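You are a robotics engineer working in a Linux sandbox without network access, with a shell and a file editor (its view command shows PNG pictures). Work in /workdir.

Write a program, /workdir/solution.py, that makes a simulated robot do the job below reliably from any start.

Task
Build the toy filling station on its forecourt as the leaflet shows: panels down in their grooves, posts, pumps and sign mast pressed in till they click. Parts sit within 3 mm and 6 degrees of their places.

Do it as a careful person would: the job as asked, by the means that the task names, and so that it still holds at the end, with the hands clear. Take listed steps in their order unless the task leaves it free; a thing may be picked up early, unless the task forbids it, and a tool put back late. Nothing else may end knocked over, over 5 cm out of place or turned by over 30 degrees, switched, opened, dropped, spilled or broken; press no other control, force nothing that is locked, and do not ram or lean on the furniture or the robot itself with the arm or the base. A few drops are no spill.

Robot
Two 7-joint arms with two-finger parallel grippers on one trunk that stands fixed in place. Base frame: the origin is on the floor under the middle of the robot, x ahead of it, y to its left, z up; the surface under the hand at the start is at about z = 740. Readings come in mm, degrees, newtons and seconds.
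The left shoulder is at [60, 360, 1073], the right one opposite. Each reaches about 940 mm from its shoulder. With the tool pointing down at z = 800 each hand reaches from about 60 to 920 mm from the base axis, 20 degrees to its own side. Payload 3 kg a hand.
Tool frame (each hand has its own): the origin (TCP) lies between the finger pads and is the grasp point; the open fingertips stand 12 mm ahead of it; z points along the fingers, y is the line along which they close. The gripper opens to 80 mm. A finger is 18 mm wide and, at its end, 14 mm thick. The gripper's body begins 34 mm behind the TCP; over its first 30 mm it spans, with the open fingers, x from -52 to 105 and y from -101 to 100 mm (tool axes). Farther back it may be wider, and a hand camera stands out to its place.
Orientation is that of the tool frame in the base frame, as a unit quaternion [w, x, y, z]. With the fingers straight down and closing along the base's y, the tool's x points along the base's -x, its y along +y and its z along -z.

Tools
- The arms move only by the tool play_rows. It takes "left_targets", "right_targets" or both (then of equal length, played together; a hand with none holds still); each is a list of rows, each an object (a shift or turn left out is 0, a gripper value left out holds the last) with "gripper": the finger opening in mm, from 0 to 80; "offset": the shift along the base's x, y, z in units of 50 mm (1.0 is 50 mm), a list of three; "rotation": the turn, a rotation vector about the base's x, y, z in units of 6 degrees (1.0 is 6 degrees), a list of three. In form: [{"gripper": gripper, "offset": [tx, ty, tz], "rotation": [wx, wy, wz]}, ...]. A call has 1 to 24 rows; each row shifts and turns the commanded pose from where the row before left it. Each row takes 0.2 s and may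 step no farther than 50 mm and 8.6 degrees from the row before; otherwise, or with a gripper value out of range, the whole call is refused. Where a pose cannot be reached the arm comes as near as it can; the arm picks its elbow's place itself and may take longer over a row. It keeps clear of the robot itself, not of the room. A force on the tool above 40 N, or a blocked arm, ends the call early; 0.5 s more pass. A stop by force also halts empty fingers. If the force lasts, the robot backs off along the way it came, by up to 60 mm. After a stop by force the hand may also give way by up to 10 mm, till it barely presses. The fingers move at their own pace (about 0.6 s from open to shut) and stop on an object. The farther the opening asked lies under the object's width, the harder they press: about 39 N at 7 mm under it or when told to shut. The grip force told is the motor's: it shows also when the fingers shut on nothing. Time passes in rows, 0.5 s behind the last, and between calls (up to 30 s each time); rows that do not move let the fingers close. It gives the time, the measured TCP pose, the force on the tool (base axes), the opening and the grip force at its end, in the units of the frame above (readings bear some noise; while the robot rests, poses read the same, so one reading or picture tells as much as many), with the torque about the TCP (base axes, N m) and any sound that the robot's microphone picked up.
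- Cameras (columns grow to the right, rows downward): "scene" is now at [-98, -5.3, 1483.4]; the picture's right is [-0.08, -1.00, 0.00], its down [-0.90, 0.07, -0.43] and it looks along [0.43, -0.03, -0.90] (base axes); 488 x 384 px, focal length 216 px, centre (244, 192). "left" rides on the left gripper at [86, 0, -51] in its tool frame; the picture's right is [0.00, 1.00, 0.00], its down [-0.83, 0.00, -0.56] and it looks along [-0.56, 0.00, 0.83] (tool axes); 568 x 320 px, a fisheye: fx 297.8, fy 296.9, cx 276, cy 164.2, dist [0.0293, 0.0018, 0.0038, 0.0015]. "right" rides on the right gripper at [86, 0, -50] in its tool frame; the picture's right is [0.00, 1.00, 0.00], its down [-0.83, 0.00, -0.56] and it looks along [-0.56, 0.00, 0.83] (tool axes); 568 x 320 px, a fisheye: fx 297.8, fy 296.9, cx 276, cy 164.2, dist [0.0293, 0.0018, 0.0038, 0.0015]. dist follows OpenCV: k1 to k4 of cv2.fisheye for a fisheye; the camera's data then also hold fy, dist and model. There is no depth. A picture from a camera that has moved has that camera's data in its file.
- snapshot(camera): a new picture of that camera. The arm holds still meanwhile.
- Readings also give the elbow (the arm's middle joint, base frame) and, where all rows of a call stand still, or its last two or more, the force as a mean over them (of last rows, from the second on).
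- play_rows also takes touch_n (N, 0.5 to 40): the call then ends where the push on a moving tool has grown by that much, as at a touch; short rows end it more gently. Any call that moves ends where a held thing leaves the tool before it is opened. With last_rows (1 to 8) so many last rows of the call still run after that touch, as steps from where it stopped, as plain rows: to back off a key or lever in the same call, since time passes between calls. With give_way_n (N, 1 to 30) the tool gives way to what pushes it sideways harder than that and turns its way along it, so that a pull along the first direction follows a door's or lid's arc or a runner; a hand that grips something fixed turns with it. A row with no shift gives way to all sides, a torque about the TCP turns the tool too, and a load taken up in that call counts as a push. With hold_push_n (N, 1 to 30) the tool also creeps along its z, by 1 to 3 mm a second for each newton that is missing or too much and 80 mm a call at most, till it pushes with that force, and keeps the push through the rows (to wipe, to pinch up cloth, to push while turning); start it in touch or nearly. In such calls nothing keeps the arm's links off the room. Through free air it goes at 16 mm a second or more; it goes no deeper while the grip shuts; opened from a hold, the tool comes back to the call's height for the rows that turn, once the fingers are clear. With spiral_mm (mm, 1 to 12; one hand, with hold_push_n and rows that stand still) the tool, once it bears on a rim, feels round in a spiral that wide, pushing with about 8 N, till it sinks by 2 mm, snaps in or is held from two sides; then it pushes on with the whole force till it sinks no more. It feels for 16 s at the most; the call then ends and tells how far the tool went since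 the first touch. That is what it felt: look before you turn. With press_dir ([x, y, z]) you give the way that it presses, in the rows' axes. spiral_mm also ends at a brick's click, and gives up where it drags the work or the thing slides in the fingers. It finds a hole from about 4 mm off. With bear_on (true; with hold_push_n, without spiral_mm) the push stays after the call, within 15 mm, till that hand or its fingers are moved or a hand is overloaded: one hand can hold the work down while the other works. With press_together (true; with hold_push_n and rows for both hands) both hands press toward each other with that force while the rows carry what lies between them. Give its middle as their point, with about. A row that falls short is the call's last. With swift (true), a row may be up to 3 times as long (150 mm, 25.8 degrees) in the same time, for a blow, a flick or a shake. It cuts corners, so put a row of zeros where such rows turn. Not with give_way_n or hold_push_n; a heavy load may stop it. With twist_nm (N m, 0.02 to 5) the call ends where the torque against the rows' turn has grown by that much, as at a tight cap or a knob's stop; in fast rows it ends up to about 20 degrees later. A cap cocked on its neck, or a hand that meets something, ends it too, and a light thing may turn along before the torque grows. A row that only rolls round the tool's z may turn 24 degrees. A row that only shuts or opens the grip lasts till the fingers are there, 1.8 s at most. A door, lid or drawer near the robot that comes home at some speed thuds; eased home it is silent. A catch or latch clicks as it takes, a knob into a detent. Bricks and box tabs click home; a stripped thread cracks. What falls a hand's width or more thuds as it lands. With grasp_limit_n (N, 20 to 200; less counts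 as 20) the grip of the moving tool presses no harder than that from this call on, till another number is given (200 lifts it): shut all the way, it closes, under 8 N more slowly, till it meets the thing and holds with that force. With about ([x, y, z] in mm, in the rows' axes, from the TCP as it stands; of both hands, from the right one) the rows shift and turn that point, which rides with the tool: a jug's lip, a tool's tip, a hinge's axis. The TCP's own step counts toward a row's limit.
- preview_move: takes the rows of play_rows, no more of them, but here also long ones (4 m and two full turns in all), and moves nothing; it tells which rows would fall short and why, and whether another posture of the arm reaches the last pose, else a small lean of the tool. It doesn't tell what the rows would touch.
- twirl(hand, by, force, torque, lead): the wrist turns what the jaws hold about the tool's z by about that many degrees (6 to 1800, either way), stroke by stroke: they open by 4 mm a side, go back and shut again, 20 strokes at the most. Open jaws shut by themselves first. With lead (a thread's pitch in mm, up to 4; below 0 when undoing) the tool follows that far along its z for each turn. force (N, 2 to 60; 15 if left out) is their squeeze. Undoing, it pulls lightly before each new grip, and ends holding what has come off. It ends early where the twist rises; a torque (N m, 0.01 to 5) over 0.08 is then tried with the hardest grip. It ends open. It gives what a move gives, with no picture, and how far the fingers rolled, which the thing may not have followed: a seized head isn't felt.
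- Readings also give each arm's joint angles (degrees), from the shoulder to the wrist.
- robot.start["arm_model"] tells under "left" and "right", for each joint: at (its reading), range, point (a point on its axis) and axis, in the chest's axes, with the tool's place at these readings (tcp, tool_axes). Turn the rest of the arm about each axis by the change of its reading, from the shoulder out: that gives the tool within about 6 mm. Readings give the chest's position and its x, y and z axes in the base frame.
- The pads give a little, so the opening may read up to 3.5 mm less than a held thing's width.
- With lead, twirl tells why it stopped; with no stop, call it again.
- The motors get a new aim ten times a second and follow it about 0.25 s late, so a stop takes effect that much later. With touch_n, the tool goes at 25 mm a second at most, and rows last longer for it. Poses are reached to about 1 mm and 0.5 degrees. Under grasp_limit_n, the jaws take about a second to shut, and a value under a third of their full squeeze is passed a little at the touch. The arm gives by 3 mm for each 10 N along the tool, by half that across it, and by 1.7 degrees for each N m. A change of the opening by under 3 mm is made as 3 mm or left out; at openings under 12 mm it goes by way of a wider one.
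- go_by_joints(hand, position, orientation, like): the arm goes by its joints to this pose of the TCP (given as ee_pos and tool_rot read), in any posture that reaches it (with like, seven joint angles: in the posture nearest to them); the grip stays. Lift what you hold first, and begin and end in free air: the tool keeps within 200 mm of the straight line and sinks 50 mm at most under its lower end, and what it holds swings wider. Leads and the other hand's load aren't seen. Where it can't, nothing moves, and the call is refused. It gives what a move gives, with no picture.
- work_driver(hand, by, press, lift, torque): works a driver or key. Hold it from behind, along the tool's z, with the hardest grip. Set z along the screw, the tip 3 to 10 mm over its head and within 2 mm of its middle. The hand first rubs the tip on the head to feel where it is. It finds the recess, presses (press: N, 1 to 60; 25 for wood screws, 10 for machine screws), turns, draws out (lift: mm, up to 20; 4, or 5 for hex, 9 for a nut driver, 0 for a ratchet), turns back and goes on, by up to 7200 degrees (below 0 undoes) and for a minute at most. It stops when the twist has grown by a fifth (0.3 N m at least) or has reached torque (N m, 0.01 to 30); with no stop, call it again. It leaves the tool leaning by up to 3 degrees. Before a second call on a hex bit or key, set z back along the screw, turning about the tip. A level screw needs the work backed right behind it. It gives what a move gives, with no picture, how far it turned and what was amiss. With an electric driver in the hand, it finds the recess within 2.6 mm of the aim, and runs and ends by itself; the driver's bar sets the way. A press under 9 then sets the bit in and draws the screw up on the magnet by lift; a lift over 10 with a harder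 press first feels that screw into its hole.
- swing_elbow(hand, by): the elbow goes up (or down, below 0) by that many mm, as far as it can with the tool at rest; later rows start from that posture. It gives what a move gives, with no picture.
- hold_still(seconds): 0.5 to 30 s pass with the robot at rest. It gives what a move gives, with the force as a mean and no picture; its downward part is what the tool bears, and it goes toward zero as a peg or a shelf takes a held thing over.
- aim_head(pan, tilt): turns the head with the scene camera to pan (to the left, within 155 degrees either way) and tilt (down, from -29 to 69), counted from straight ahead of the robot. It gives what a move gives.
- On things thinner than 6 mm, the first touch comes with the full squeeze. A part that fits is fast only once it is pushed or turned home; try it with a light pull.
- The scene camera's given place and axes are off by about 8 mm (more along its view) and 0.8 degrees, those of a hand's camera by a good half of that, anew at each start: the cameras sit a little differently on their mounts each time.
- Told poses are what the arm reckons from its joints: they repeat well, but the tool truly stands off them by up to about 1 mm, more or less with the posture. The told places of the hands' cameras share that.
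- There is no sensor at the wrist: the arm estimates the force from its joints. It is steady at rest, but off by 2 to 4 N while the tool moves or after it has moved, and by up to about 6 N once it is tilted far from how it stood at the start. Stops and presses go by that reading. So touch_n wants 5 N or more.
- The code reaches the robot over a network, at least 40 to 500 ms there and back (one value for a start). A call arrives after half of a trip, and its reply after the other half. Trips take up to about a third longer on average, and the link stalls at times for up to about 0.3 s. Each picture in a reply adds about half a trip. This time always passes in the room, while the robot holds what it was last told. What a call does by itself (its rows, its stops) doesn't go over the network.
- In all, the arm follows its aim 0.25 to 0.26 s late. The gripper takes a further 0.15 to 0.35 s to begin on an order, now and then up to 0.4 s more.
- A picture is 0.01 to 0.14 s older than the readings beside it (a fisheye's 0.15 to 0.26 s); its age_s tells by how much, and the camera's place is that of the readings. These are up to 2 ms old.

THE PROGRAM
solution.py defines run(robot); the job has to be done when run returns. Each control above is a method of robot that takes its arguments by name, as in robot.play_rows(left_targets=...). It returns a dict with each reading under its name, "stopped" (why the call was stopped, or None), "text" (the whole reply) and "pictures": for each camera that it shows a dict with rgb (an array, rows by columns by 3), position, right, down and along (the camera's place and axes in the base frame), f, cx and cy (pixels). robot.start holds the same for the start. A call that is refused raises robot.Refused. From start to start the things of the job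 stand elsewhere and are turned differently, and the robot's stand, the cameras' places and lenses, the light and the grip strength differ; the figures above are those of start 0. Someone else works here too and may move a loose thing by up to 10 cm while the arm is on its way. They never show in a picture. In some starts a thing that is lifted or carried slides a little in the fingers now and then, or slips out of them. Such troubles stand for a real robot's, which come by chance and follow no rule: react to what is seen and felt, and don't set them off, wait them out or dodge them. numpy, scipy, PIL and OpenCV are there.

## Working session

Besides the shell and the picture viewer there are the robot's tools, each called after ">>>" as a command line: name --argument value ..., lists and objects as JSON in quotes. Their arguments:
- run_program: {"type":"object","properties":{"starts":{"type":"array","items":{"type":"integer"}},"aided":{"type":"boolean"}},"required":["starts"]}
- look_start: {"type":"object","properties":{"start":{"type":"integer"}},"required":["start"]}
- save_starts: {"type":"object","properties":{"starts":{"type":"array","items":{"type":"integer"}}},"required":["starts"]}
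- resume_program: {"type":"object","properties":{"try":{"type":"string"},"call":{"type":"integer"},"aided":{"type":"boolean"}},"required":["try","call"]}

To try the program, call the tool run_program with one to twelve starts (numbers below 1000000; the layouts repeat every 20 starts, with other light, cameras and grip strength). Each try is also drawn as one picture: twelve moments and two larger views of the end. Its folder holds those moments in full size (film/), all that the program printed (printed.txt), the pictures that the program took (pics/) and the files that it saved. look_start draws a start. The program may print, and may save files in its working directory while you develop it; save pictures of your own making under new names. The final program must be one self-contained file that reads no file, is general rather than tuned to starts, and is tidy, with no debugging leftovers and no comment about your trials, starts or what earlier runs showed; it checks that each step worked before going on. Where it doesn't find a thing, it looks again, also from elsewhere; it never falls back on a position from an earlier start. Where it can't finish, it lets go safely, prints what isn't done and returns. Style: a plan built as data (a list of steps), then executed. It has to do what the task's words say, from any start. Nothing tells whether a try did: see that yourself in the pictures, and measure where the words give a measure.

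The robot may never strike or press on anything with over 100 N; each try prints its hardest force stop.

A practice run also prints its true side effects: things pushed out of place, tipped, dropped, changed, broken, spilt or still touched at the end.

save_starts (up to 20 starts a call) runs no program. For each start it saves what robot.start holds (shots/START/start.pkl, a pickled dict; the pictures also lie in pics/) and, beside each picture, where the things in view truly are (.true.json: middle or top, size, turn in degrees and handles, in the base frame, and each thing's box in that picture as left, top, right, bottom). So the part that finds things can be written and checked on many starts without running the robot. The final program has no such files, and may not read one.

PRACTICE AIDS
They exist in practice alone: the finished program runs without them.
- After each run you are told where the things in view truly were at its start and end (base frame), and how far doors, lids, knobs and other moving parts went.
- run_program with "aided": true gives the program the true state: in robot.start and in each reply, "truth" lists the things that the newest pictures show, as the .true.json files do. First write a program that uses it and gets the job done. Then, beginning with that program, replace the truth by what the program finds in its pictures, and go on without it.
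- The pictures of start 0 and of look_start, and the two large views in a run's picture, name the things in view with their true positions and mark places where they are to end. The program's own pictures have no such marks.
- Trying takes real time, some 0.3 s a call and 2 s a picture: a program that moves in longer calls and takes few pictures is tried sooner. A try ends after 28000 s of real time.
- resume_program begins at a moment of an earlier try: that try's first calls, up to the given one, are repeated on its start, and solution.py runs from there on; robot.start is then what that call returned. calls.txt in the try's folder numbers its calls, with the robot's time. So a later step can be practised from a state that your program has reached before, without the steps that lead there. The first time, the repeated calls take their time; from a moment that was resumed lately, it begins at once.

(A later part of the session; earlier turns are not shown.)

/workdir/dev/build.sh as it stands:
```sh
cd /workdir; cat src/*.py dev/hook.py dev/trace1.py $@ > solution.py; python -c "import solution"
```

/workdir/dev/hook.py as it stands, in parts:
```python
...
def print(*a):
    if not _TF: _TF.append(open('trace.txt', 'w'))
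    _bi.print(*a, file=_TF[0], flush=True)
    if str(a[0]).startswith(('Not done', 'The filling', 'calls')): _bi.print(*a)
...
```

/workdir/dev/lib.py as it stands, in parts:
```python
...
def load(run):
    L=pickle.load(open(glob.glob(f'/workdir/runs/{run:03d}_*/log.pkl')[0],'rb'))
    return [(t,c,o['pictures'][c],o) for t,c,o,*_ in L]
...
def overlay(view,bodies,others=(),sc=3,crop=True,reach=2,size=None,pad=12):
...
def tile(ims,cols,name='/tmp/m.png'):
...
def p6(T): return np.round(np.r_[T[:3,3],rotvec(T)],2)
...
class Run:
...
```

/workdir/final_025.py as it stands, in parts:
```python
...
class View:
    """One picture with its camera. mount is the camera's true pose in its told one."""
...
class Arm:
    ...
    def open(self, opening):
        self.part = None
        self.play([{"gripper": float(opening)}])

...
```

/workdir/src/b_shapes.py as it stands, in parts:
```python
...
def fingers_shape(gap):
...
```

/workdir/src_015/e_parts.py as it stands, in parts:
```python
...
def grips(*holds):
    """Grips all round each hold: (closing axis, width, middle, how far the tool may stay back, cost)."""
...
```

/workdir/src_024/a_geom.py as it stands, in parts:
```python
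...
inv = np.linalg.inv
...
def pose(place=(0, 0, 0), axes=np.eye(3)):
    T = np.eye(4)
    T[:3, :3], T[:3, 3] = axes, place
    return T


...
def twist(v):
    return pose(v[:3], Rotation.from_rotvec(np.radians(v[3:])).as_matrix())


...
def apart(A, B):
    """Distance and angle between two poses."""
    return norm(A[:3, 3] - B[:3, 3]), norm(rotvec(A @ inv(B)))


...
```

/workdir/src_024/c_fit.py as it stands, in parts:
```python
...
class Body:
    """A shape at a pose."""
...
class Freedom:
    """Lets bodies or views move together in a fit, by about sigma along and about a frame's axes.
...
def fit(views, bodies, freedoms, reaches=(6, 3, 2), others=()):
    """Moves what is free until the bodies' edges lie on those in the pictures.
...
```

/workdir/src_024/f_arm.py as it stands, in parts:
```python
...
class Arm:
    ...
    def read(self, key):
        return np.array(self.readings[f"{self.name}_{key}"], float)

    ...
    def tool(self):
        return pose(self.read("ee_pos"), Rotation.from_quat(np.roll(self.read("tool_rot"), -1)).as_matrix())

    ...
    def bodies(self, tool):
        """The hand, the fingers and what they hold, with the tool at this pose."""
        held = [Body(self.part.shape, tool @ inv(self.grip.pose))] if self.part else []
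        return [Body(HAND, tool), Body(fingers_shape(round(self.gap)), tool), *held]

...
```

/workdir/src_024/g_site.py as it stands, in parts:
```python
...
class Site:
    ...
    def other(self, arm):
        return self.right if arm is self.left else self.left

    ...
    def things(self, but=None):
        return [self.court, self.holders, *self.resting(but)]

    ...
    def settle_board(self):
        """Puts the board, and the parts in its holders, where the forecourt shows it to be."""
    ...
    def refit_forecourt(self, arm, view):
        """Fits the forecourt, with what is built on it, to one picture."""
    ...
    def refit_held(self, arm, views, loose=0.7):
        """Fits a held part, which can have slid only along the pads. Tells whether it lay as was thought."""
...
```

View /tmp/t.png

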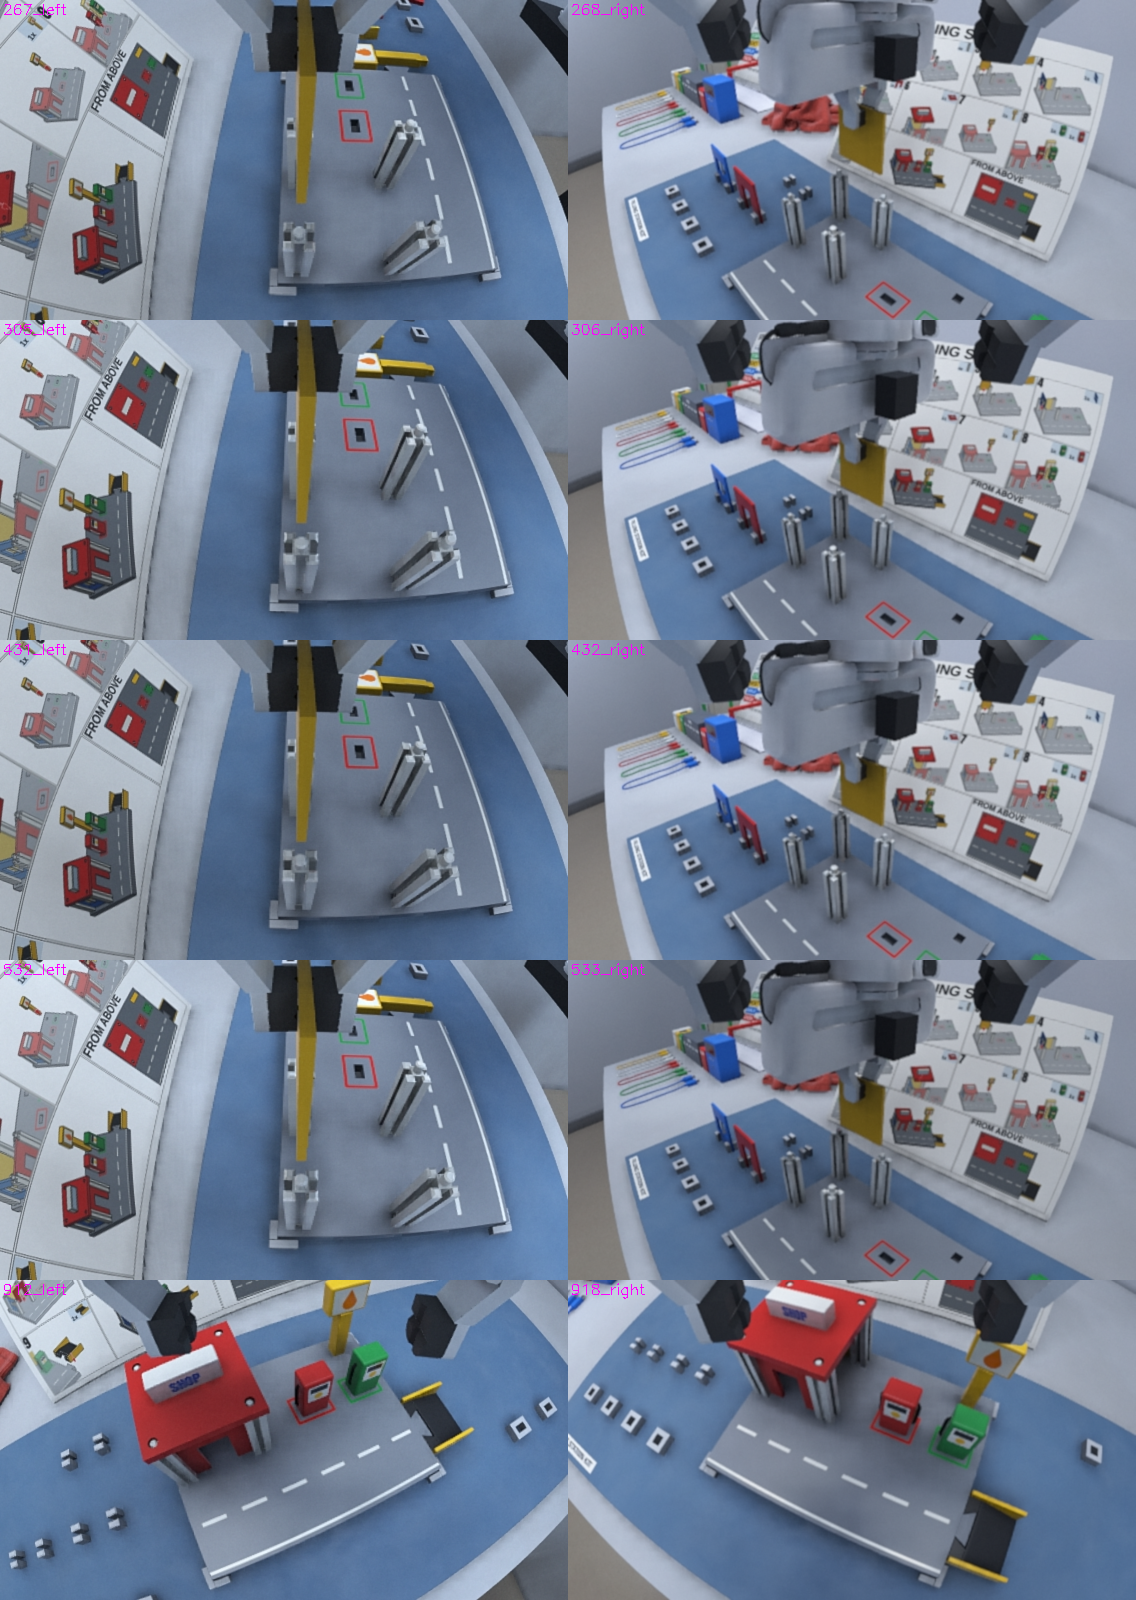

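```bash
cd /workdir && sh dev/build.sh && cat dev/calls.py dev/trace1.py | head -70; cat dev/show.sh
```

```text
import sys; A=sys.argv[1:]
exec(open('/workdir/dev/lib.py').read())
R=Run(A[0]); h=A[3] if len(A)>3 else 'left'; key=A[4] if len(A)>4 else None
for i in range(int(A[1]),int(A[2])+1):
    n,kw,o,st=R.log[i]; rows=kw.get(h+'_targets')
    d=np.sum([r.get('offset',[0,0,0]) for r in rows],0)*50 if rows else ''
    T=[t for t in o.get('truth') or [] if key and key in t['name']]
    if T and h+'_ee_pos' in o: T=min(T,key=lambda t:norm(np.subtract(t['centre'],o[h+'_ee_pos']))); T=(T['centre'],T.get('tilt'))
    print(i,n[:9],len(rows or []),np.round(d,1) if rows else '',[r['gripper'] for r in rows or [] if 'gripper' in r],{k:v for k,v in kw.items() if 'targets' not in k and k not in('position','orientation','like')} or '',o.get(h+'_ee_pos'),o.get(h+'_ft_force'),o.get(h+'_finger_gap'),o.get(h+'_grip_force'),o.get('heard') or '',T or '')
def _trace(cls, name, show):
    f = getattr(cls, name)
    def g(*a, **k):
        r = f(*a, **k)
        text = show(r, *a, **k)
        if text: print(f'   [{LOG.n}] {name}', text)
        return r
    setattr(cls, name, g)
KEY = dict(zip([p.name for p in leaflet()], ['post']*4+['wall','window','door','roof','mast','red toy','green toy','ramp']))
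def _err(p):
    c = [t for t in getattr(LOG, 'truth', []) if KEY[p.name] in t['name']]
    if p.pose is None: return ''
    if not c: return f'{np.round(p.middle)}'
    t = min(c, key=lambda t: norm(p.middle - t['centre']))
    return f'{np.round(p.middle)} err {norm(p.middle - t["centre"]):.0f} tilt {np.degrees(np.arccos(np.clip(p.pose[2,2],-1,1))):.0f}/{t["tilt"]}'
_trace(Site, 'refit_lying', lambda r, s, p, v, st: f'{p.name} {r:.2f} v={len(v)} n={len(st)} {_err(p)} d={norm(p.middle-v[0].pose[:3,3]):.0f}' if r<0.6 or len(st)>1 else '')
_nt = Site.note_place
def _note(s, p):
    print(f'   [{LOG.n}] sits', p6(inv(s.court.pose @ p.place) @ p.pose)); _nt(s, p)
Site.note_place = _note
_lose = Part.lose
def _lose2(p): print(f'   [{LOG.n}] LOST {p.name} placed={p.placed}'); _lose(p)
Part.lose = _lose2
_ds = do_step
def do_step(site, part):
    if not part.placed: print('==', part.name, site.readings['t'])
    return _ds(site, part)
_push, _put = Arm.push, put
PUT = []
def put(site, part, hold):
    PUT.append((site, inv(site.court.pose) @ hold.at))
    try: return _put(site, part, hold)
    finally: PUT.pop()
def _push2(arm, *a, **k):
    r = _push(arm, *a, **k)
    if PUT and arm.part and 'touch_n' in k:
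        site, place = PUT[-1]; off = inv(site.court.pose @ place) @ arm.part.pose
        print(f'   [{LOG.n}] push h={off[2,3]:.1f} nose', apply(off, (0, 0, arm.part.nose))[:2], rotvec(off), 'F', arm.read('ft_force'), r and 'STOP' or '')
    return r
Arm.push = _push2
_trace(Site, 'refit_forecourt', lambda r, s, a, v: f'{a.name} {r:.2f} {p6(inv(a.forecourt)@s.court.pose)}' if r < 0.7 or apart(a.forecourt, s.court.pose)[0] > 1.5 else '')
_trace(Site, 'calibrate', lambda r, s, a: f'{a.name} {p6(a.mount)} {p6(a.forecourt)}')
_trace(Arm, 'go_by_joints', lambda r, a, t, q: f'{a.name} {r} {np.round(t[:3,3])} elbow {a.read("elbow")}')
_rh = Site.refit_held
def _refit_held(s, arm, views, **k):
    g = arm.grip.pose
    try: return _rh(s, arm, views, **k)
    finally:
        sh = [fit([v], [arm.part], [Freedom([arm.part], np.zeros(6))], (2,), s.things())[0] for v in views]
        print(f'   [{LOG.n}] held', ' '.join(f'{a:.2f}/{b}' for a, b in sh), f'moved {p6(inv(arm.grip.pose) @ g)} gap {arm.gap}')
Site.refit_held = _refit_held
def _hs(h): return f'{h.arm.name[0]} w{h.grip.width} at{np.round(h.grip.pose[:3,3])} lean{lean(h.tool):.0f} yaw{heading(h.tool@DOWN):.0f} c{h.cost:.1f}+{h.crowding:.1f}'
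_rt = route
def route(site, part):
    t = _time.process_time(); r = _rt(site, part)
    if not r: print(f'   [{LOG.n}] NO ROUTE')
    elif not site.holder(part) or r[2] is not None or r[1].cost > 2: print(f'   [{LOG.n}] route {_time.process_time()-t:.1f}s', _hs(r[0]) if not site.holder(part) else '', '->', _hs(r[1]), '' if r[2] is None else f'meet {np.round(apply(r[2], part.shape.middle))}')
    return r
_vt = vantage
def vantage(site, arm, travel):
    r = _vt(site, arm, travel); print(f'   [{LOG.n}] vantage yaw{heading(r@DOWN):.0f} lean{lean(r):.0f} d{norm((r@site.other(arm).camera)[:3,3]-arm.part.middle):.0f}'); return r
sed -e 's/; the commanded pose now lies.*got//' -e 's/the force on the tool changed by as much as was asked/TOUCH/' -e 's/ heard=None//' -e 's/stopped=None//' -e 's/  */ /g' /workdir/runs/$1*/trace.txt | cut -c1-${2:-150}
```

>>> run_program --starts '[301,305]' --aided true

```text
start 301: the program ran to its end; ended at 911 s after 610 calls; force stops 0; side effects: none; picture: runs/026_start301/film.png
truly, at the start (base frame, mm): red door panel middle [700.0, 250.0, 782.0], turned -90.0 degrees; blue window panel middle [700.0, 350.0, 782.0], turned -90.0 degrees; yellow wall panel middle [785.0, 250.0, 782.0], turned -90.0 degrees; red shop roof middle [591.0, -345.0, 762.0], turned 72.0 degrees; black toy ramp middle [704.0, -189.0, 758.0], turned -172.0 degrees; grooved post middle [610.0, 225.0, 792.0], turned -90.0 degrees; grooved post middle [610.0, 280.0, 792.0], turned -90.0 degrees; grooved post middle [610.0, 335.0, 792.0], turned -90.0 degrees; grooved post middle [610.0, 390.0, 792.0], turned -90.0 degrees; red toy fuel pump middle [665.0, -253.0, 758.0], turned -180.0 degrees; green toy fuel pump middle [784.0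, -137.0, 758.0], turned -97.0 degrees; yellow sign mast middle [668.0, -110.0, 755.0], turned 91.0 degrees; toy forecourt middle [705.0, 34.0, 755.0], turned -90.0 degrees; filling station kit board middle [690.0, 20.0, 752.0], turned -90.0 degrees; filling station leaflet middle [999.0, 100.0, 873.0], turned -86.0 degrees
truly, at the end (base frame, mm): red door panel middle [709.0, 106.0, 796.0], turned -90.0 degrees; blue window panel middle [745.0, 141.0, 796.0], turned 180.0 degrees; yellow wall panel middle [781.0, 105.0, 796.0], turned -90.0 degrees; red shop roof middle [745.0, 105.0, 846.0], turned 90.0 degrees; black toy ramp middle [663.0, -104.0, 758.0], turned -89.0 degrees; grooved post middle [781.0, 70.0, 795.0], turned -90.0 degrees; grooved post middle [709.0, 142.0, 796.0], turned -90.0 degrees; grooved post middle [709.0, 70.0, 796.0], turned -91.0 degrees; red toy fuel pump middle [727.0, 10.0, 784.0], turned -90.0 degrees; green toy fuel pump middle [727.0, -46.0, 784.0], turned -90.0 degrees; yellow sign mast middle [777.0, -46.0, 805.0], turned 90.0 degrees
The filling station is built.
calls 610 cpu 71 wall 1045

start 305: the program ran to its end; ended at 957 s after 570 calls; force stops 0; side effects: none; picture: runs/026_start305/film.png
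truly, at the start (base frame, mm): red door panel middle [500.0, 250.0, 782.0], turned -90.0 degrees; blue window panel middle [500.0, 350.0, 782.0], turned -90.0 degrees; yellow wall panel middle [585.0, 250.0, 782.0], turned -90.0 degrees; red shop roof middle [638.0, -340.0, 762.0], turned -68.0 degrees; black toy ramp middle [512.0, -269.0, 758.0], turned 174.0 degrees; grooved post middle [410.0, 225.0, 792.0], turned -90.0 degrees; grooved post middle [410.0, 280.0, 792.0], turned -90.0 degrees; grooved post middle [410.0, 335.0, 792.0], turned -90.0 degrees; grooved post middle [410.0, 390.0, 792.0], turned -90.0 degrees; red toy fuel pump middle [330.0, 55.0, 758.0], turned -39.0 degrees; green toy fuel pump middle [550.0, -128.0, 758.0], turned 68.0 degrees; yellow sign mast middle [430.0, -282.0, 755.0], turned 167.0 degrees; toy forecourt middle [505.0, 34.0, 755.0], turned -90.0 degrees; filling station kit board middle [490.0, 20.0, 752.0], turned -90.0 degrees; filling station leaflet middle [827.0, 78.0, 873.0], turned -104.0 degrees; red t-shirt middle [783.0, 502.0, 772.0], its own corners (two of the hem, then the upper outer ends) [[704.0, 497.0, 741.0], [776.0, 506.0, 741.0], [832.0, 403.0, 741.0], [728.0, 578.0, 741.0]], the middle of its top edge [866.0, 480.0, 745.0], 20% lying open
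truly, at the end (base frame, mm): red door panel middle [509.0, 106.0, 796.0], turned -90.0 degrees; blue window panel middle [545.0, 142.0, 796.0], turned 0.0 degrees; yellow wall panel middle [581.0, 105.0, 796.0], turned -90.0 degrees; red shop roof middle [546.0, 106.0, 846.0], turned -90.0 degrees; black toy ramp middle [464.0, -103.0, 758.0], turned -89.0 degrees; grooved post middle [582.0, 142.0, 796.0], turned -90.0 degrees; grooved post middle [582.0, 70.0, 795.0], turned -90.0 degrees; grooved post middle [510.0, 142.0, 795.0], turned -90.0 degrees; grooved post middle [510.0, 70.0, 796.0], turned -90.0 degrees; red toy fuel pump middle [528.0, 10.0, 784.0], turned 90.0 degrees; green toy fuel pump middle [528.0, -46.0, 784.0], turned -90.0 degrees; yellow sign mast middle [578.0, -46.0, 805.0], turned -90.0 degrees; blue plug middle [537.0, 712.0, 746.0], turned -90.0 degrees; blue lead middle [420.0, 735.0, 742.0]; blue plug middle [537.0, 758.0, 746.0], turned -90.0 degrees; red t-shirt middle [783.0, 502.0, 772.0], its own corners (two of the hem, then the upper outer ends) [[704.0, 497.0, 741.0], [776.0, 506.0, 741.0], [832.0, 403.0, 741.0], [728.0, 578.0, 741.0]], the middle of its top edge [866.0, 480.0, 745.0], 20% lying open
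The filling station is built.
calls 570 cpu 80 wall 1062
```

```bash
cd /workdir && sed -n 236,292p runs/025_start301/calls.txt | awk '{printf "%s:%s:%s ", $1,$2,substr($4,1,4)}'; echo; cat > solution.py <<'EOF'
import numpy as np
def show(tag, r):
    print(tag, r.get('left_ee_pos'), r.get('left_tool_rot'), r.get('left_ft_force'), r.get('left_wrist_torque'), r.get('left_finger_gap'), r.get('stopped'), r.get('heard'))
def truth(r):
    for t in r.get('truth') or []:
        if 'post' in t['name'] or 'wall' in t['name'] or 'forecourt' in t['name']:
            print('   ', {k: v for k, v in t.items() if k in ('name', 'centre', 'tilt', 'yaw', 'turn', 'axes', 'quat')})
def run(robot):
    show('start', robot.start)
    r = robot.snapshot(camera='left'); show('snap', r); print(r['truth'][0]); truth(r)
    r = robot.snapshot(camera='right'); truth(r)
EOF
```

```text
236:357.6:play 237:358.4:play 238:358.5:snap 239:358.7:snap 240:361.4:play 241:362.4:play 242:363.4:play 243:364.5:play 244:365.5:play 245:366.5:play 246:367.6:play 247:368.6:play 248:369.6:play 249:370.7:play 250:371.7:play 251:373.3:play 252:374.8:play 253:376.4:play 254:377.2:play 255:377.4:snap 256:377.6:snap 257:380.4:play 258:381.4:play 259:382.5:play 260:383.5:play 261:384.5:play 262:385.6:play 263:387.0:play 264:388.5:play 265:390.1:play 266:390.9:play 267:391.1:snap 268:391.2:snap 269:393.0:play 270:394.0:play 271:395.4:play 272:396.9:play 273:398.5:play 274:399.4:play 275:399.5:snap 276:399.7:snap 277:401.4:play 278:402.4:play 279:403.9:play 280:405.4:play 281:407.0:play 282:407.8:play 283:407.9:snap 284:408.1:snap 285:409.9:play 286:411.5:play 287:413.0:play 288:414.6:play 289:415.4:play 290:415.6:snap 291:415.8:snap 292:417.5:play 
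```

>>> resume_program --try "025_start301" --call 264 --aided true

```text
start 301: the program ran to its end; ended at 389 s after 2 calls; force stops 0; side effects: fs back is still touched; picture: runs/027_start301/film.png
truly, at the start (base frame, mm): red door panel middle [700.0, 250.0, 782.0], turned -90.0 degrees; blue window panel middle [700.0, 350.0, 782.0], turned -90.0 degrees; yellow wall panel middle [785.0, 250.0, 782.0], turned -90.0 degrees; red shop roof middle [591.0, -345.0, 762.0], turned 72.0 degrees; black toy ramp middle [704.0, -189.0, 758.0], turned -172.0 degrees; grooved post middle [610.0, 225.0, 792.0], turned -90.0 degrees; grooved post middle [610.0, 280.0, 792.0], turned -90.0 degrees; grooved post middle [610.0, 335.0, 792.0], turned -90.0 degrees; grooved post middle [610.0, 390.0, 792.0], turned -90.0 degrees; red toy fuel pump middle [665.0, -253.0, 758.0], turned -180.0 degrees; green toy fuel pump middle [784.0, -137.0, 758.0], turned -97.0 degrees; yellow sign mast middle [668.0, -110.0, 755.0], turned 91.0 degrees; toy forecourt middle [705.0, 34.0, 755.0], turned -90.0 degrees; filling station kit board middle [690.0, 20.0, 752.0], turned -90.0 degrees; filling station leaflet middle [999.0, 100.0, 873.0], turned -86.0 degrees
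truly, at the end (base frame, mm): red door panel middle [700.0, 250.0, 782.0], turned -90.0 degrees; blue window panel middle [700.0, 350.0, 782.0], turned -90.0 degrees; yellow wall panel middle [782.0, 105.0, 865.0], turned -89.0 degrees; red shop roof middle [591.0, -345.0, 762.0], turned 72.0 degrees; black toy ramp middle [704.0, -189.0, 758.0], turned -172.0 degrees; grooved post middle [782.0, 141.0, 796.0], turned -90.0 degrees; grooved post middle [782.0, 69.0, 796.0], turned -89.0 degrees; grooved post middle [710.0, 141.0, 796.0], turned -89.0 degrees; grooved post middle [710.0, 69.0, 796.0], turned -90.0 degrees; red toy fuel pump middle [665.0, -253.0, 758.0], turned -180.0 degrees; green toy fuel pump middle [785.0, -137.0, 758.0], turned -97.0 degrees; yellow sign mast middle [668.0, -110.0, 755.0], turned 91.0 degrees; toy forecourt middle [706.0, 33.0, 755.0], turned -90.0 degrees; filling station kit board middle [690.0, 20.0, 752.0], turned -90.0 degrees; filling station leaflet middle [999.0, 100.0, 873.0], turned -86.0 degrees
start [781.8, 104.4, 891.6] [0.004, 0.701, 0.713, 0.002] [0.0, 0.0, 1.0] [0.1, -0.07, -0.01] 3.5 stopped in row 4 (left hand): the force on the tool changed by as much as was asked; the commanded pose now lies on the row's line, as far along as the tool got None
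snap None None None None None None None
{'name': 'red door panel', 'centre': [700.0, 250.0, 782.0], 'size': [63.0, 4.0, 69.0], 'yaw': -90.0, 'tilt': 0, 'foot_top_z': [748.0, 817.0]}
    {'name': 'yellow wall panel', 'centre': [782.0, 105.0, 865.0], 'yaw': -89.0, 'tilt': 0}
    {'name': 'grooved post', 'centre': [782.0, 141.0, 796.0], 'yaw': -90.0, 'tilt': 0}
    {'name': 'grooved post', 'centre': [782.0, 69.0, 796.0], 'yaw': -89.0, 'tilt': 0}
    {'name': 'grooved post', 'centre': [710.0, 141.0, 796.0], 'yaw': -89.0, 'tilt': 0}
    {'name': 'grooved post', 'centre': [710.0, 69.0, 796.0], 'yaw': -90.0, 'tilt': 0}
    {'name': 'toy forecourt', 'centre': [706.0, 33.0, 755.0], 'yaw': -90.0, 'tilt': 0}
    {'name': 'yellow wall panel', 'centre': [782.0, 105.0, 865.0], 'yaw': -89.0, 'tilt': 0}
    {'name': 'grooved post', 'centre': [782.0, 141.0, 796.0], 'yaw': -90.0, 'tilt': 0}
    {'name': 'grooved post', 'centre': [782.0, 69.0, 796.0], 'yaw': -89.0, 'tilt': 0}
    {'name': 'grooved post', 'centre': [710.0, 141.0, 796.0], 'yaw': -89.0, 'tilt': 0}
    {'name': 'grooved post', 'centre': [710.0, 69.0, 796.0], 'yaw': -90.0, 'tilt': 0}
    {'name': 'toy forecourt', 'centre': [706.0, 33.0, 755.0], 'yaw': -90.0, 'tilt': 0}
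```

```bash
cd /workdir && cp final_025.py solution.py && cat runs/025_start301/pics/267_left.json | head -c 700; echo; python - <<'EOF'
import json,cv2,numpy as np, sys
from final_025 import *
np.set_printoptions(precision=2,suppress=True)
d='runs/025_start301/pics/'
def pic(n):
    p=json.load(open(d+n+'.json')); p=p.get('camera',p); p['rgb']=cv2.imread(d+n+'.png')[...,::-1]; return p
v0=View(pic('000_left'))
import pickle,os
print(os.path.exists('shots/301'))
for n in '250 267 275 292 305 314 322 329 340 358 366 431 483 532 562 578'.split():
    v=View(pic(n+'_left')); r=v.told[:3,0]
    print(n, v.told[:3,3], 'yaw of right axis', np.degrees(np.arctan2(r[1],r[0])).round(2), 'roll', np.degrees(r[2]).round(2))
EOF
```

```text
{"position": [780.4, 191.3, 973.1], "right": [0.9999, 0.0125, 0.0007], "down": [0.0099, -0.825, 0.565], "along": [0.0077, -0.565, -0.825], "f": 297.8, "cx": 276.0, "cy": 164.2, "fy": 296.9, "dist": [0.0293, 0.0018, 0.0038, 0.0015], "model": "fisheye", "age_s": 0.184}
False
250 [782.3 338.9 912.6] yaw of right axis 0.99 roll 0.79
267 [780.4 191.3 973.1] yaw of right axis 0.72 roll 0.04
275 [780.8 190.1 957.7] yaw of right axis 0.45 roll 0.12
292 [779.7 190.8 958.4] yaw of right axis 0.67 roll 0.53
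305 [779.9 189.7 959. ] yaw of right axis 0.99 roll 0.55
314 [780.6 190.8 957.8] yaw of right axis 0.9 roll 0.08
322 [778.8 190.7 959.1] yaw of right axis 1.39 roll 0.55
329 [779.9 189.5 959.3] yaw of right axis 0.71 roll 0.52
340 [779.6 190.  959.2] yaw of right axis 1.03 roll 0.13
358 [779.8 189.8 974.6] yaw of right axis 0.96 roll 0.46
366 [779.7 190.5 959.2] yaw of right axis 0.94 roll 0.34
431 [779.2 189.6 959.8] yaw of right axis 0.99 roll 0.61
483 [780.9 189.4 959.7] yaw of right axis 0.92 roll 0.13
532 [780.4 189.4 959.2] yaw of right axis 0.79 roll 0.3
562 [568.4  32.5 927. ] yaw of right axis -179.27 roll 0.25
578 [781.4  29.4 986.4] yaw of right axis -179.97 roll -0.03
```

```bash
cd /workdir && cat dev/lib.py | head -60; sh dev/show.sh 026_start301 170 | grep -v "^ *[0-9]* \(play\|snap\|prev\)" | awk '/== yellow/,/== blue/' | head -30; sh dev/show.sh 026_start301 200 | grep calibrate
```

```text
import glob,pickle,os
for _f in sorted(glob.glob('/workdir/src/*.py')): exec(compile(open(_f).read(),_f,'exec'))
def load(run):
    L=pickle.load(open(glob.glob(f'/workdir/runs/{run:03d}_*/log.pkl')[0],'rb'))
    return [(t,c,o['pictures'][c],o) for t,c,o,*_ in L]
def save(n,im): cv2.imwrite(n,np.clip(im,0,255).astype(np.uint8)[...,::-1])
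def overlay(view,bodies,others=(),sc=3,crop=True,reach=2,size=None,pad=12):
    im=cv2.resize(view.rgb,None,fx=sc,fy=sc,interpolation=cv2.INTER_CUBIC).clip(0,255).astype(np.uint8)
    allp=[]
    for b in bodies:
        e=find_edges(view,b,[*bodies,*others],reach)
        if not e: continue
        p=view.project(apply(b.pose,e['point'])); allp.append(p)
        for q,f,o in zip(p,e['found'],e['offset']):
            col=(255,0,255) if f and abs(o)<1 else (0,255,255)
            cv2.circle(im,tuple(np.round(((q+.5)*sc-.5)*16).astype(int)),16,col,-1,cv2.LINE_AA,4)
    if crop and allp:
        p=np.vstack(allp); a=np.maximum(p.min(0)-pad,0)*sc; b=(p.max(0)+pad)*sc
        im=im[int(a[1]):int(b[1]),int(a[0]):int(b[0])]
    return np.ascontiguousarray(im[::-1,::-1])
def tile(ims,cols,name='/tmp/m.png'):
    rows=[ims[i:i+cols] for i in range(0,len(ims),cols)]
    W=max(sum(i.shape[1]+4 for i in r) for r in rows); H=sum(max(i.shape[0] for i in r)+4 for r in rows)
    M=np.zeros((H,W,3),np.uint8); y=0
    for r in rows:
        x=0
        for i in r: M[y:y+i.shape[0],x:x+i.shape[1]]=i; x+=i.shape[1]+4
        y+=max(i.shape[0] for i in r)+4
    save(name,M); print(M.shape)
def p6(T): return np.round(np.r_[T[:3,3],rotvec(T)],2)
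def line_report(views,body,others=(),reach=2):
    acc={}
    for v in views:
        e=find_edges(v,body,[body,*others],reach)
        if not e: continue
        P=apply(body.pose,e['point']); pix=v.project(P)
        sl=np.stack([((v.project(apply(body.pose,e['point']+0.1*d))-pix)*e['across']).sum(1)/.1 for d in np.eye(3)],1)
        for l,f,o,s,c in zip(e['line'],e['found'],e['offset'],sl,e['colour']):
            if f: acc.setdefault(l,[]).append((o,*s,c!='crease'))
    return {l:np.array(a) for l,a in acc.items()}
np.set_printoptions(suppress=True,linewidth=160)
NOM=pose((86,0,-50.5),np.array([[0,-.828,-.5607],[1,0,0],[0,-.5607,.828]]))
def mkview(p,mount=np.eye(4),gap=80):
    v=View(p,mount); v.screens=[Body(fingers_shape(gap),v.told@inv(NOM))]; return v
M0={'right':twist(np.array([-1.59,-1.11,-1.53,0.71,0.62,0.06])),'left':twist(np.array([-1.13,-1.96,6.18,-0.07,-0.11,0.15]))}
def report(views,body,others=(),reach=2):
    rep=line_report(views,body,others,reach); seen=set(body.shape.line)
    for l in sorted(rep):
        a=rep[l]; ln=body.shape.lines[l]
        if len(a)<4: continue
        if ln[4]<0:
            A=np.c_[a[:,1:4]@ln[2],a[:,1:4]@ln[3]]
        else: A=np.c_[a[:,1:4]@ln[2],a[:,1:4]@ln[3]]
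        x=np.linalg.solve(A.T@A+0.03*len(a)*np.eye(2),A.T@a[:,0])
        print(' ',ln[5][:4],np.round((ln[0]+ln[1])/2,1),np.round(ln[2],1),'%.2f'%x[0],np.round(ln[3],1),'%.2f'%x[1],'px %.2f sd %.2f n %d'%(a[:,0].mean(),(a[:,0]-A@x).std(),len(a)))
def dimfit(build,par,groups,oth=(),iters=5,sig=1.5):
    """groups: list of (body, views)"""
    names=list(par); x=np.array([par[n] for n in names],float); x0=x.copy()
    for it in range(iters):
        reach=4 if it<2 else 2
== yellow wall 337.0
 [232] route 0.2s l w4.0 at[ 0. 0. 60.] lean1 yaw-90 c0.3+0.0 -> l w4.0 at[ 0. 0. 60.] lean0 yaw-90 c0.4+0.6 
 [249] vantage yaw45 lean26 d318
 [254] held 0.96/83 0.84/112 moved [ 1.01 -0. -0.29 -0.09 -0.51 0.38] gap 3.5
 [266] push h=72.2 nose [ 0.24 -0.26] [-0.02 0.05 0.04] F [-1.1 0. -0.3] 
 [267] push h=2.5 nose [-0.32 -0.6 ] [-0.02 0.05 0.04] F [-0.6 0.4 -0.5] 
 [268] play_rows heard=pop
 [269] play_rows heard=snap
 [275] sits [ 0.02 -0.11 0.13 0.16 0.4 0.09]
== blue window 390.9
 [26] calibrate left [ 4.05 3. -2.13 0.29 0.08 0.07] [704.87 39.55 761.54 0.06 -0.19 -90.32]
 [43] calibrate right [ 1.77 -0.25 5.12 -0.31 -0.27 -0.01] [705.16 39.94 762.39 -0.13 -0.06 -90.34]
```

```bash
cd /workdir && sed -n '/^class Run/,$p' dev/lib.py | head -50; cat dev/t_held2.py | head -40
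```

```text
class Run:
    def __init__(s,run):
        s.d,s.log=RP.calls(run); s.snaps=[i for i,c in enumerate(s.log) if c[0]=='snapshot']
    def site(s,n,after=True):
        m=n
        while after and m+1<len(s.log) and s.log[m][0]=='snapshot': m+=1
        site=Site(Fake(RP.decode(s.log[0][2])),leaflet()); _restore(site,s.log[m][3])
        k=max(i for i in range(n+1) if 'left_ee_pos' in s.log[i][2]); site.left.readings.update(s.log[k][2])
        if s.log[n][0]!='snapshot': return site
        arm=site.left if s.log[n][1]['camera']=='left' else site.right
        view=s.view(site,n); view.screens+=site.other(arm).bodies(site.other(arm).tool)[:2]
        return site,arm,view
    def view(s,site,n):
        arm=site.left if s.log[n][1]['camera']=='left' else site.right
        site.robot.snapshot=lambda camera: RP.decode(s.log[n][2])
        return arm.look()
    def show(s,n,which=None,sc=2,pad=25,after=True):
        site,arm,view=s.site(n,after); al=site.things()+[a.part for a in site.arms if a.part]
        B=[site.parts[i] for i in which] if which is not None else [b for b in al if b is not site.holders]
        im=overlay(view,B,[b for b in al if b not in B],sc=sc,pad=pad,crop=which is not None); cv2.putText(im,str(n),(2,14),0,.5,(255,255,0),1); return im
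def tr(o,name): return [(t['centre'],t['yaw'],t['tilt']) for t in (o.get('truth') or []) if name in t['name']]
def dump(R,a,b,hand,name):
    for i in range(a,b):
        n,kw,o,st=R.log[i]; rows=kw.get(hand+'_targets') or []
        if n=='play_rows' and not rows: print(i,'other hand'); continue
        print(i,n[:4],len(rows),np.round(sum((np.array(r.get('offset',[0,0,0])) for r in rows),np.zeros(3))*50,1),{k:v for k,v in kw.items() if 'targets' not in k} or '',o.get(hand+'_ee_pos',''),'F',o.get(hand+'_ft_force',''),o.get(hand+'_finger_gap',''),o.get('heard') or '','STOP' if o.get('stopped') else '',tr(o,name))
import sys; B=sys.argv[1:]; __name__='x'; exec(open('/workdir/dev/t_held.py').read()); import time
cnt=0;tt=0
for run in B:
    for n,site,arm,views,loose,t in cases(run):
        part=arm.part; e0=norm(apply(arm.tool@inv(arm.grip.pose),part.shape.middle)-t[0]); t0=time.process_time()
        try: r=site.refit_held(arm,views,loose)
        except Trouble: r='TROUBLE'
        e=norm(part.middle-t[0]); cnt+=1; tt+=time.process_time()-t0
        if e>2.6 or r is not True: print(run,n,part.name,len(views),f'e0 {e0:.0f} e {e:.0f}',r,flush=True)
print(cnt,tt/cnt)
```

```bash
cd /workdir && cat > dev/t_301.py <<'EOF'
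exec(open('/workdir/dev/lib.py').read())
import json
R=Run('026_start301'); site=R.site(100)
site=site[0] if isinstance(site,tuple) else site
d='runs/025_start301/pics/'
def pic(n):
    p=json.load(open(d+n+'.json')); p['rgb']=cv2.imread(d+n+'.png')[...,::-1]; return p
def look(arm,n,gap):
    v=View(pic(f'{n:03d}_{arm.name}'),arm.mount); v.tool=v.told@inv(arm.camera); v.screens=[Body(fingers_shape(gap),v.tool)]; return v
for p in site.parts: p.placed=False; p.pose=None
site.settle_board()
for arm,ns in ((site.left,(17,21,25,29,33)),(site.right,(40,44,48,52,56))):
    print('026',arm.name,p6(arm.mount),p6(arm.forecourt))
    arm.mount=np.eye(4); views=[]
    fr=[Freedom([site.court], (8, 8, 8, 0.3, 0.3, 2)), Freedom(views, (4, 4, 5, 0.6, 0.6, 0.6))]
    for n in ns:
        views.append(look(arm,n,80)); sh=fit(views,[site.court],fr,(12,7,4,2),site.things(site.court)); arm.mount=twist(fr[1].shift)
    arm.forecourt=site.court.pose
    print('025',arm.name,p6(arm.mount),p6(arm.forecourt),sh)
for p in site.parts[:4]: p.placed=True; p.pose=site.court.pose@p.place
wall=site.parts[4]; arm=site.left
def settool(arm,T,gap):
    arm.readings[arm.name+'_ee_pos']=T[:3,3]; arm.readings[arm.name+'_tool_rot']=np.roll(Rotation.from_matrix(T[:3,:3]).as_quat(),1); arm.readings[arm.name+'_finger_gap']=gap
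first=True
for n in (267,275,305,314,322,329,340,358,366):
    own=look(arm,n,4); other=look(site.right,n+1,80); settool(arm,own.tool,3.5); settool(site.right,other.tool,80)
    if first:
        goal=site.court.pose@wall.place
        g=min(((apart(goal@tw@g.pose,own.tool)[1],g.pose[2,3]<50,i,j) for i,tw in enumerate(wall.twins) for j,g in enumerate(wall.grips) if g.width==4))
        arm.part=wall; arm.grip=wall.grips[g[3]]; tw=wall.twins[g[2]]; wall.pose=arm.tool@inv(arm.grip.pose); first=False; g0=arm.grip.pose
    other.screens+=arm.bodies(own.tool)[:2]
    a=site.refit_forecourt(site.right,other); seen=site.court.pose; b=site.refit_forecourt(arm,own); other.pose=site.court.pose@inv(seen)@other.pose
    site.refit_held(arm,[own,other])
    print(n,'court',p6(site.court.pose),'%.2f %.2f'%(a,b),'other',p6(seen)[5],'grip',p6(inv(arm.grip.pose)@g0),'off',p6(inv(site.court.pose@wall.place@tw)@wall.pose))
    if n==305: tile([overlay(own,[wall,site.court,*site.parts[:4]],sc=4),overlay(other,[wall,site.court,*site.parts[:4]],sc=4)],1)
EOF
python dev/t_301.py
```

```text
026 left [ 4.05  3.   -2.13  0.29  0.08  0.07] [704.87  39.55 761.54   0.06  -0.19 -90.32]
025 left [ 3.01  2.83 -1.14  0.41  0.37 -0.69] [704.75  39.6  760.43  -0.08  -0.17 -89.5 ] [(np.float64(0.9619690075281367), np.int64(2046))]
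026 right [ 1.77 -0.25  5.12 -0.31 -0.27 -0.01] [705.16  39.94 762.39  -0.13  -0.06 -90.34]
025 right [ 0.08 -0.2   5.48 -0.3   0.19 -0.61] [705.41  40.   762.01  -0.1   -0.09 -89.6 ] [(np.float64(0.9426426135795616), np.int64(2067))]
267 court [705.67  38.09 760.54  -0.13  -0.07 -89.55] 0.87 0.89 other -89.65 grip [ 0.71 -0.46  1.12  0.42 -0.18  0.2 ] off [ -0.49  -0.09 101.61  -0.23  -0.17   0.11]
275 court [705.69  38.21 760.52  -0.14  -0.02 -89.55] 0.86 0.85 other -89.67 grip [ 0.74 -0.55  1.09  0.57 -0.21  0.41] off [ 0.41 -0.26 86.02 -0.27 -0.04 -0.36]
305 court [705.94  38.25 760.86  -0.19  -0.05 -89.54] 0.86 0.87 other -89.66 grip [ 0.99 -0.61  0.81  0.56 -0.46  0.58] off [ 0.42  0.16 86.93  0.18  0.03 -0.  ]
(2045, 1139, 3)
314 court [705.71  38.23 760.8   -0.14  -0.03 -89.53] 0.86 0.86 other -89.67 grip [ 0.93 -0.62  0.83  0.58 -0.47  0.59] off [-0.09  0.07 86.16 -0.32 -0.33 -0.12]
322 court [705.71  38.2  760.87  -0.17  -0.04 -89.57] 0.86 0.87 other -89.66 grip [ 0.94 -0.64  0.86  0.56 -0.45  0.63] off [-0.05 -0.16 87.43  0.18 -0.3   0.37]
329 court [705.66  38.16 760.7   -0.14  -0.05 -89.56] 0.86 0.86 other -89.65 grip [ 0.97 -0.6   0.71  0.57 -0.6   0.58] off [ 0.02  0.01 86.95  0.12  0.17 -0.25]
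340 court [705.7   38.48 760.86  -0.17  -0.07 -89.55] 0.86 0.87 other -89.66 grip [ 0.95 -0.69  0.61  0.55 -0.84  0.75] off [ 0.77 -0.67 87.29 -0.24 -0.35 -0.12]
358 court [705.66  38.5  760.62  -0.09  -0.03 -89.57] 0.85 0.88 other -89.65 grip [ 0.8  -0.61  0.75  0.47 -0.82  0.56] off [  0.13   0.26 102.     0.13   0.04   0.01]
366 court [705.61  38.31 760.54  -0.16  -0.03 -89.55] 0.87 0.86 other -89.65 grip [ 0.81 -0.66  0.81  0.54 -0.74  0.65] off [-0.21 -0.21 87.17 -0.01 -0.13 -0.12]
```

View /tmp/m.png

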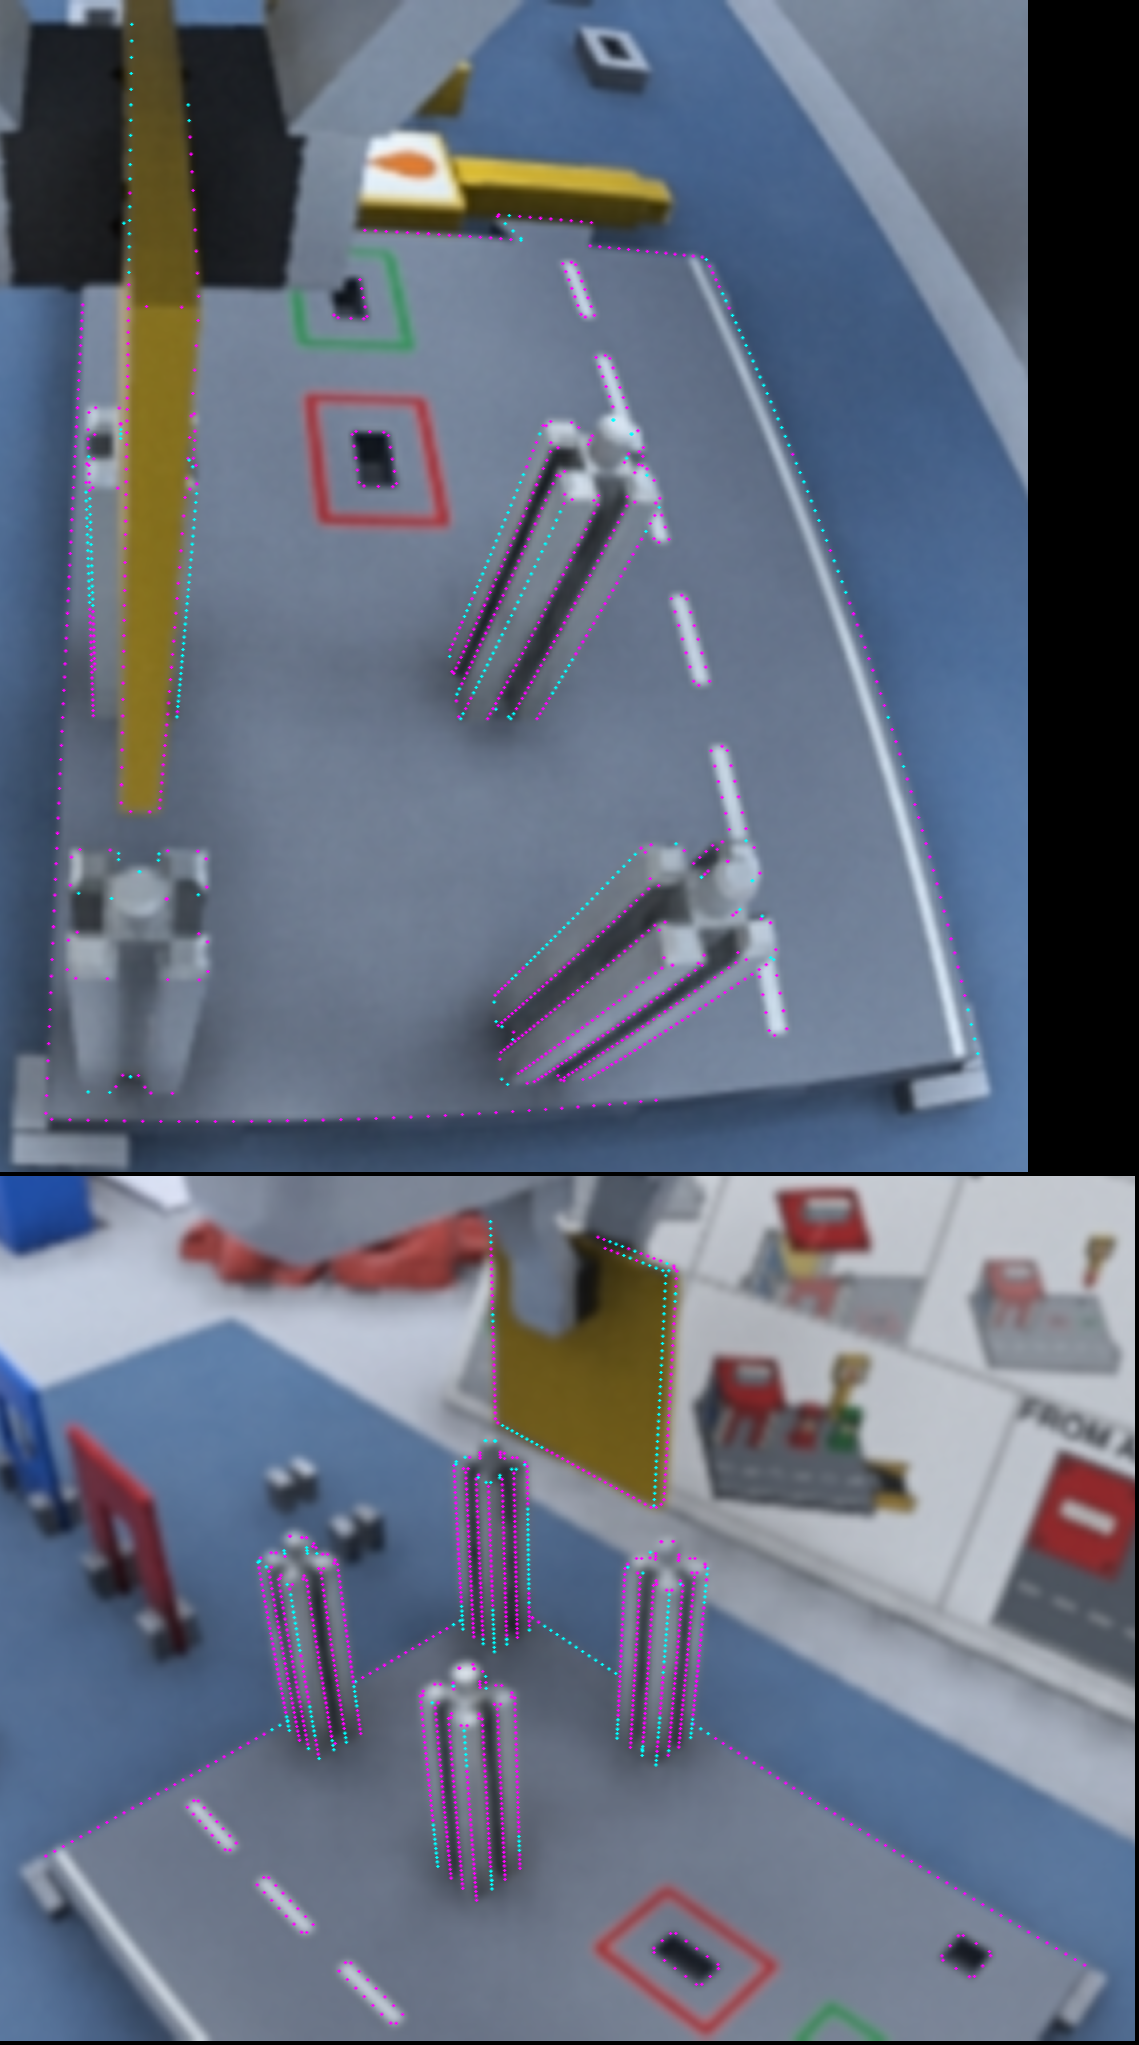

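```bash
cd /workdir && ls runs/025_start305/pics | grep png | tail -22 | tr '\n' ' '; echo; tail -110 runs/025_start305/calls.txt | awk '{printf "%s:%s:%s ", $1,$2,substr($4,1,2)}'; echo;  sh dev/show.sh 026_start305 190 | grep -v "^ *[0-9]* \(play\|snap\|prev\)" | awk '/== ramp/,0' | head -30
```

```text
480_right.png 481_left.png 486_right.png 502_left.png 520_left.png 521_right.png 532_left.png 533_right.png 539_right.png 554_left.png 566_left.png 580_left.png 595_left.png 613_right.png 616_right.png 620_right.png 636_right.png 637_left.png 650_right.png 651_left.png 656_left.png 661_right.png 
496:861.7:go 497:863.1:pl 498:865.6:pl 499:866.5:pl 500:866.6:sn 501:870.4:pl 502:872.0:pl 503:878.3:pl 504:879.6:pl 505:882.0:pl 506:883.3:pl 507:888.1:pl 508:889.4:pl 509:891.9:pl 510:892.8:pl 511:893.0:sn 512:897.8:pl 513:899.5:pl 514:900.4:pl 515:901.9:pl 516:903.4:pl 517:905.1:pl 518:911.1:pl 519:912.4:pl 520:913.7:pl 521:918.5:pl 522:919.8:pl 523:922.3:pl 524:923.2:pl 525:923.5:sn 526:930.2:pl 527:931.7:pl 528:932.6:pl 529:934.1:pl 530:935.4:pl 531:936.9:pl 532:944.4:pl 533:945.8:pl 534:947.2:pl 535:951.9:pl 536:953.2:pl 537:955.8:pl 538:956.7:pl 539:956.9:sn 540:962.9:pl 541:964.5:pl 542:965.5:pl 543:967.0:pl 544:968.5:pl 545:970.0:pl 546:976.0:pl 547:977.3:pl 548:982.7:pl 549:984.8:pl 550:989.7:pl 551:991.0:pl 552:992.5:pl 553:993.8:pl 554:996.5:pl 555:997.8:pl 556:998.0:sn 557:1000.6:pl 558:1001.9:pl 559:1002.1:sn 560:1013.1:pl 561:1015.4:pl 562:1017.3:pl 563:1017.5:sn 564:1019.1:pl 565:1021.0:pl 566:1022.8:pl 567:1023.7:pl 568:1025.4:pl 569:1026.7:pl 570:1027.6:pl 571:1032.1:pl 572:1034.2:pl 573:1034.7:pr 574:1034.9:pr 575:1039.8:pl 576:1041.0:pl 577:1042.0:pl 578:1042.1:sn 579:1042.5:sn 580:1045.7:pl 581:1046.8:pl 582:1048.0:pl 583:1049.1:pl 584:1050.6:pl 585:1051.9:pl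 586:1053.0:pl 587:1054.1:pl 588:1055.4:pl 589:1057.1:pl 590:1058.4:pl 591:1059.3:pl 592:1059.6:sn 593:1059.9:sn 594:1064.5:pl 595:1065.8:pl 596:1070.7:pl 597:1072.0:pl 598:1072.2:sn 599:1076.3:pl 600:1077.6:pl 601:1081.2:pl 602:1082.5:pl 603:1082.7:sn 604:1086.8:pl 605:1088.1:pl 
== ramp 869.6
 [523] route 1.0s r w63.6 at[27. 0. 14.] lean0 yaw-6 c0.1+0.1 -> r w63.6 at[27. 0. 14.] lean0 yaw90 c0.1+0.3 
 [539] vantage yaw-135 lean26 d288
 [544] held 0.57/75 0.65/123 moved [ 0.76 -0.2 -0.27 -0.15 -0.78 0.27] gap 63.4
 [548] push h=9.0 nose [-0.12 -0.14] [ 0.02 -0.08 0.26] F [0.3 0.3 3.2] 
 [549] push h=1.6 nose [0.07 0.07] [ 0.02 -0.08 0.26] F [-0.6 1.4 1.7] 
 [557] sits [-0.1 -0.15 0.09 -0.19 -0.11 0.74]
 [561] go_by_joints left True [533. 21. 948.] elbow [ 266. 244. 1297.9]
 [563] refit_lying red pump 0.65 v=1 n=5 [527. 10. 784.] err 1 tilt 0/0 d=252
 [563] refit_lying green pump 0.63 v=1 n=5 [527. -46. 784.] err 1 tilt 0/0 d=265
 [568] refit_lying red pump 0.51 v=1 n=1 [528. 9. 784.] err 1 tilt 0/0 d=251
 [568] refit_lying red pump 0.56 v=1 n=5 [528. 9. 784.] err 1 tilt 1/0 d=251
 [568] refit_lying green pump 0.67 v=1 n=5 [528. -47. 784.] err 1 tilt 0/0 d=261
 [568] refit_lying ramp 0.65 v=1 n=5 [ 465. -104. 758.] err 1 tilt 1/0 d=302
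The filling station is built.
calls 570 cpu 80 wall 1062
```

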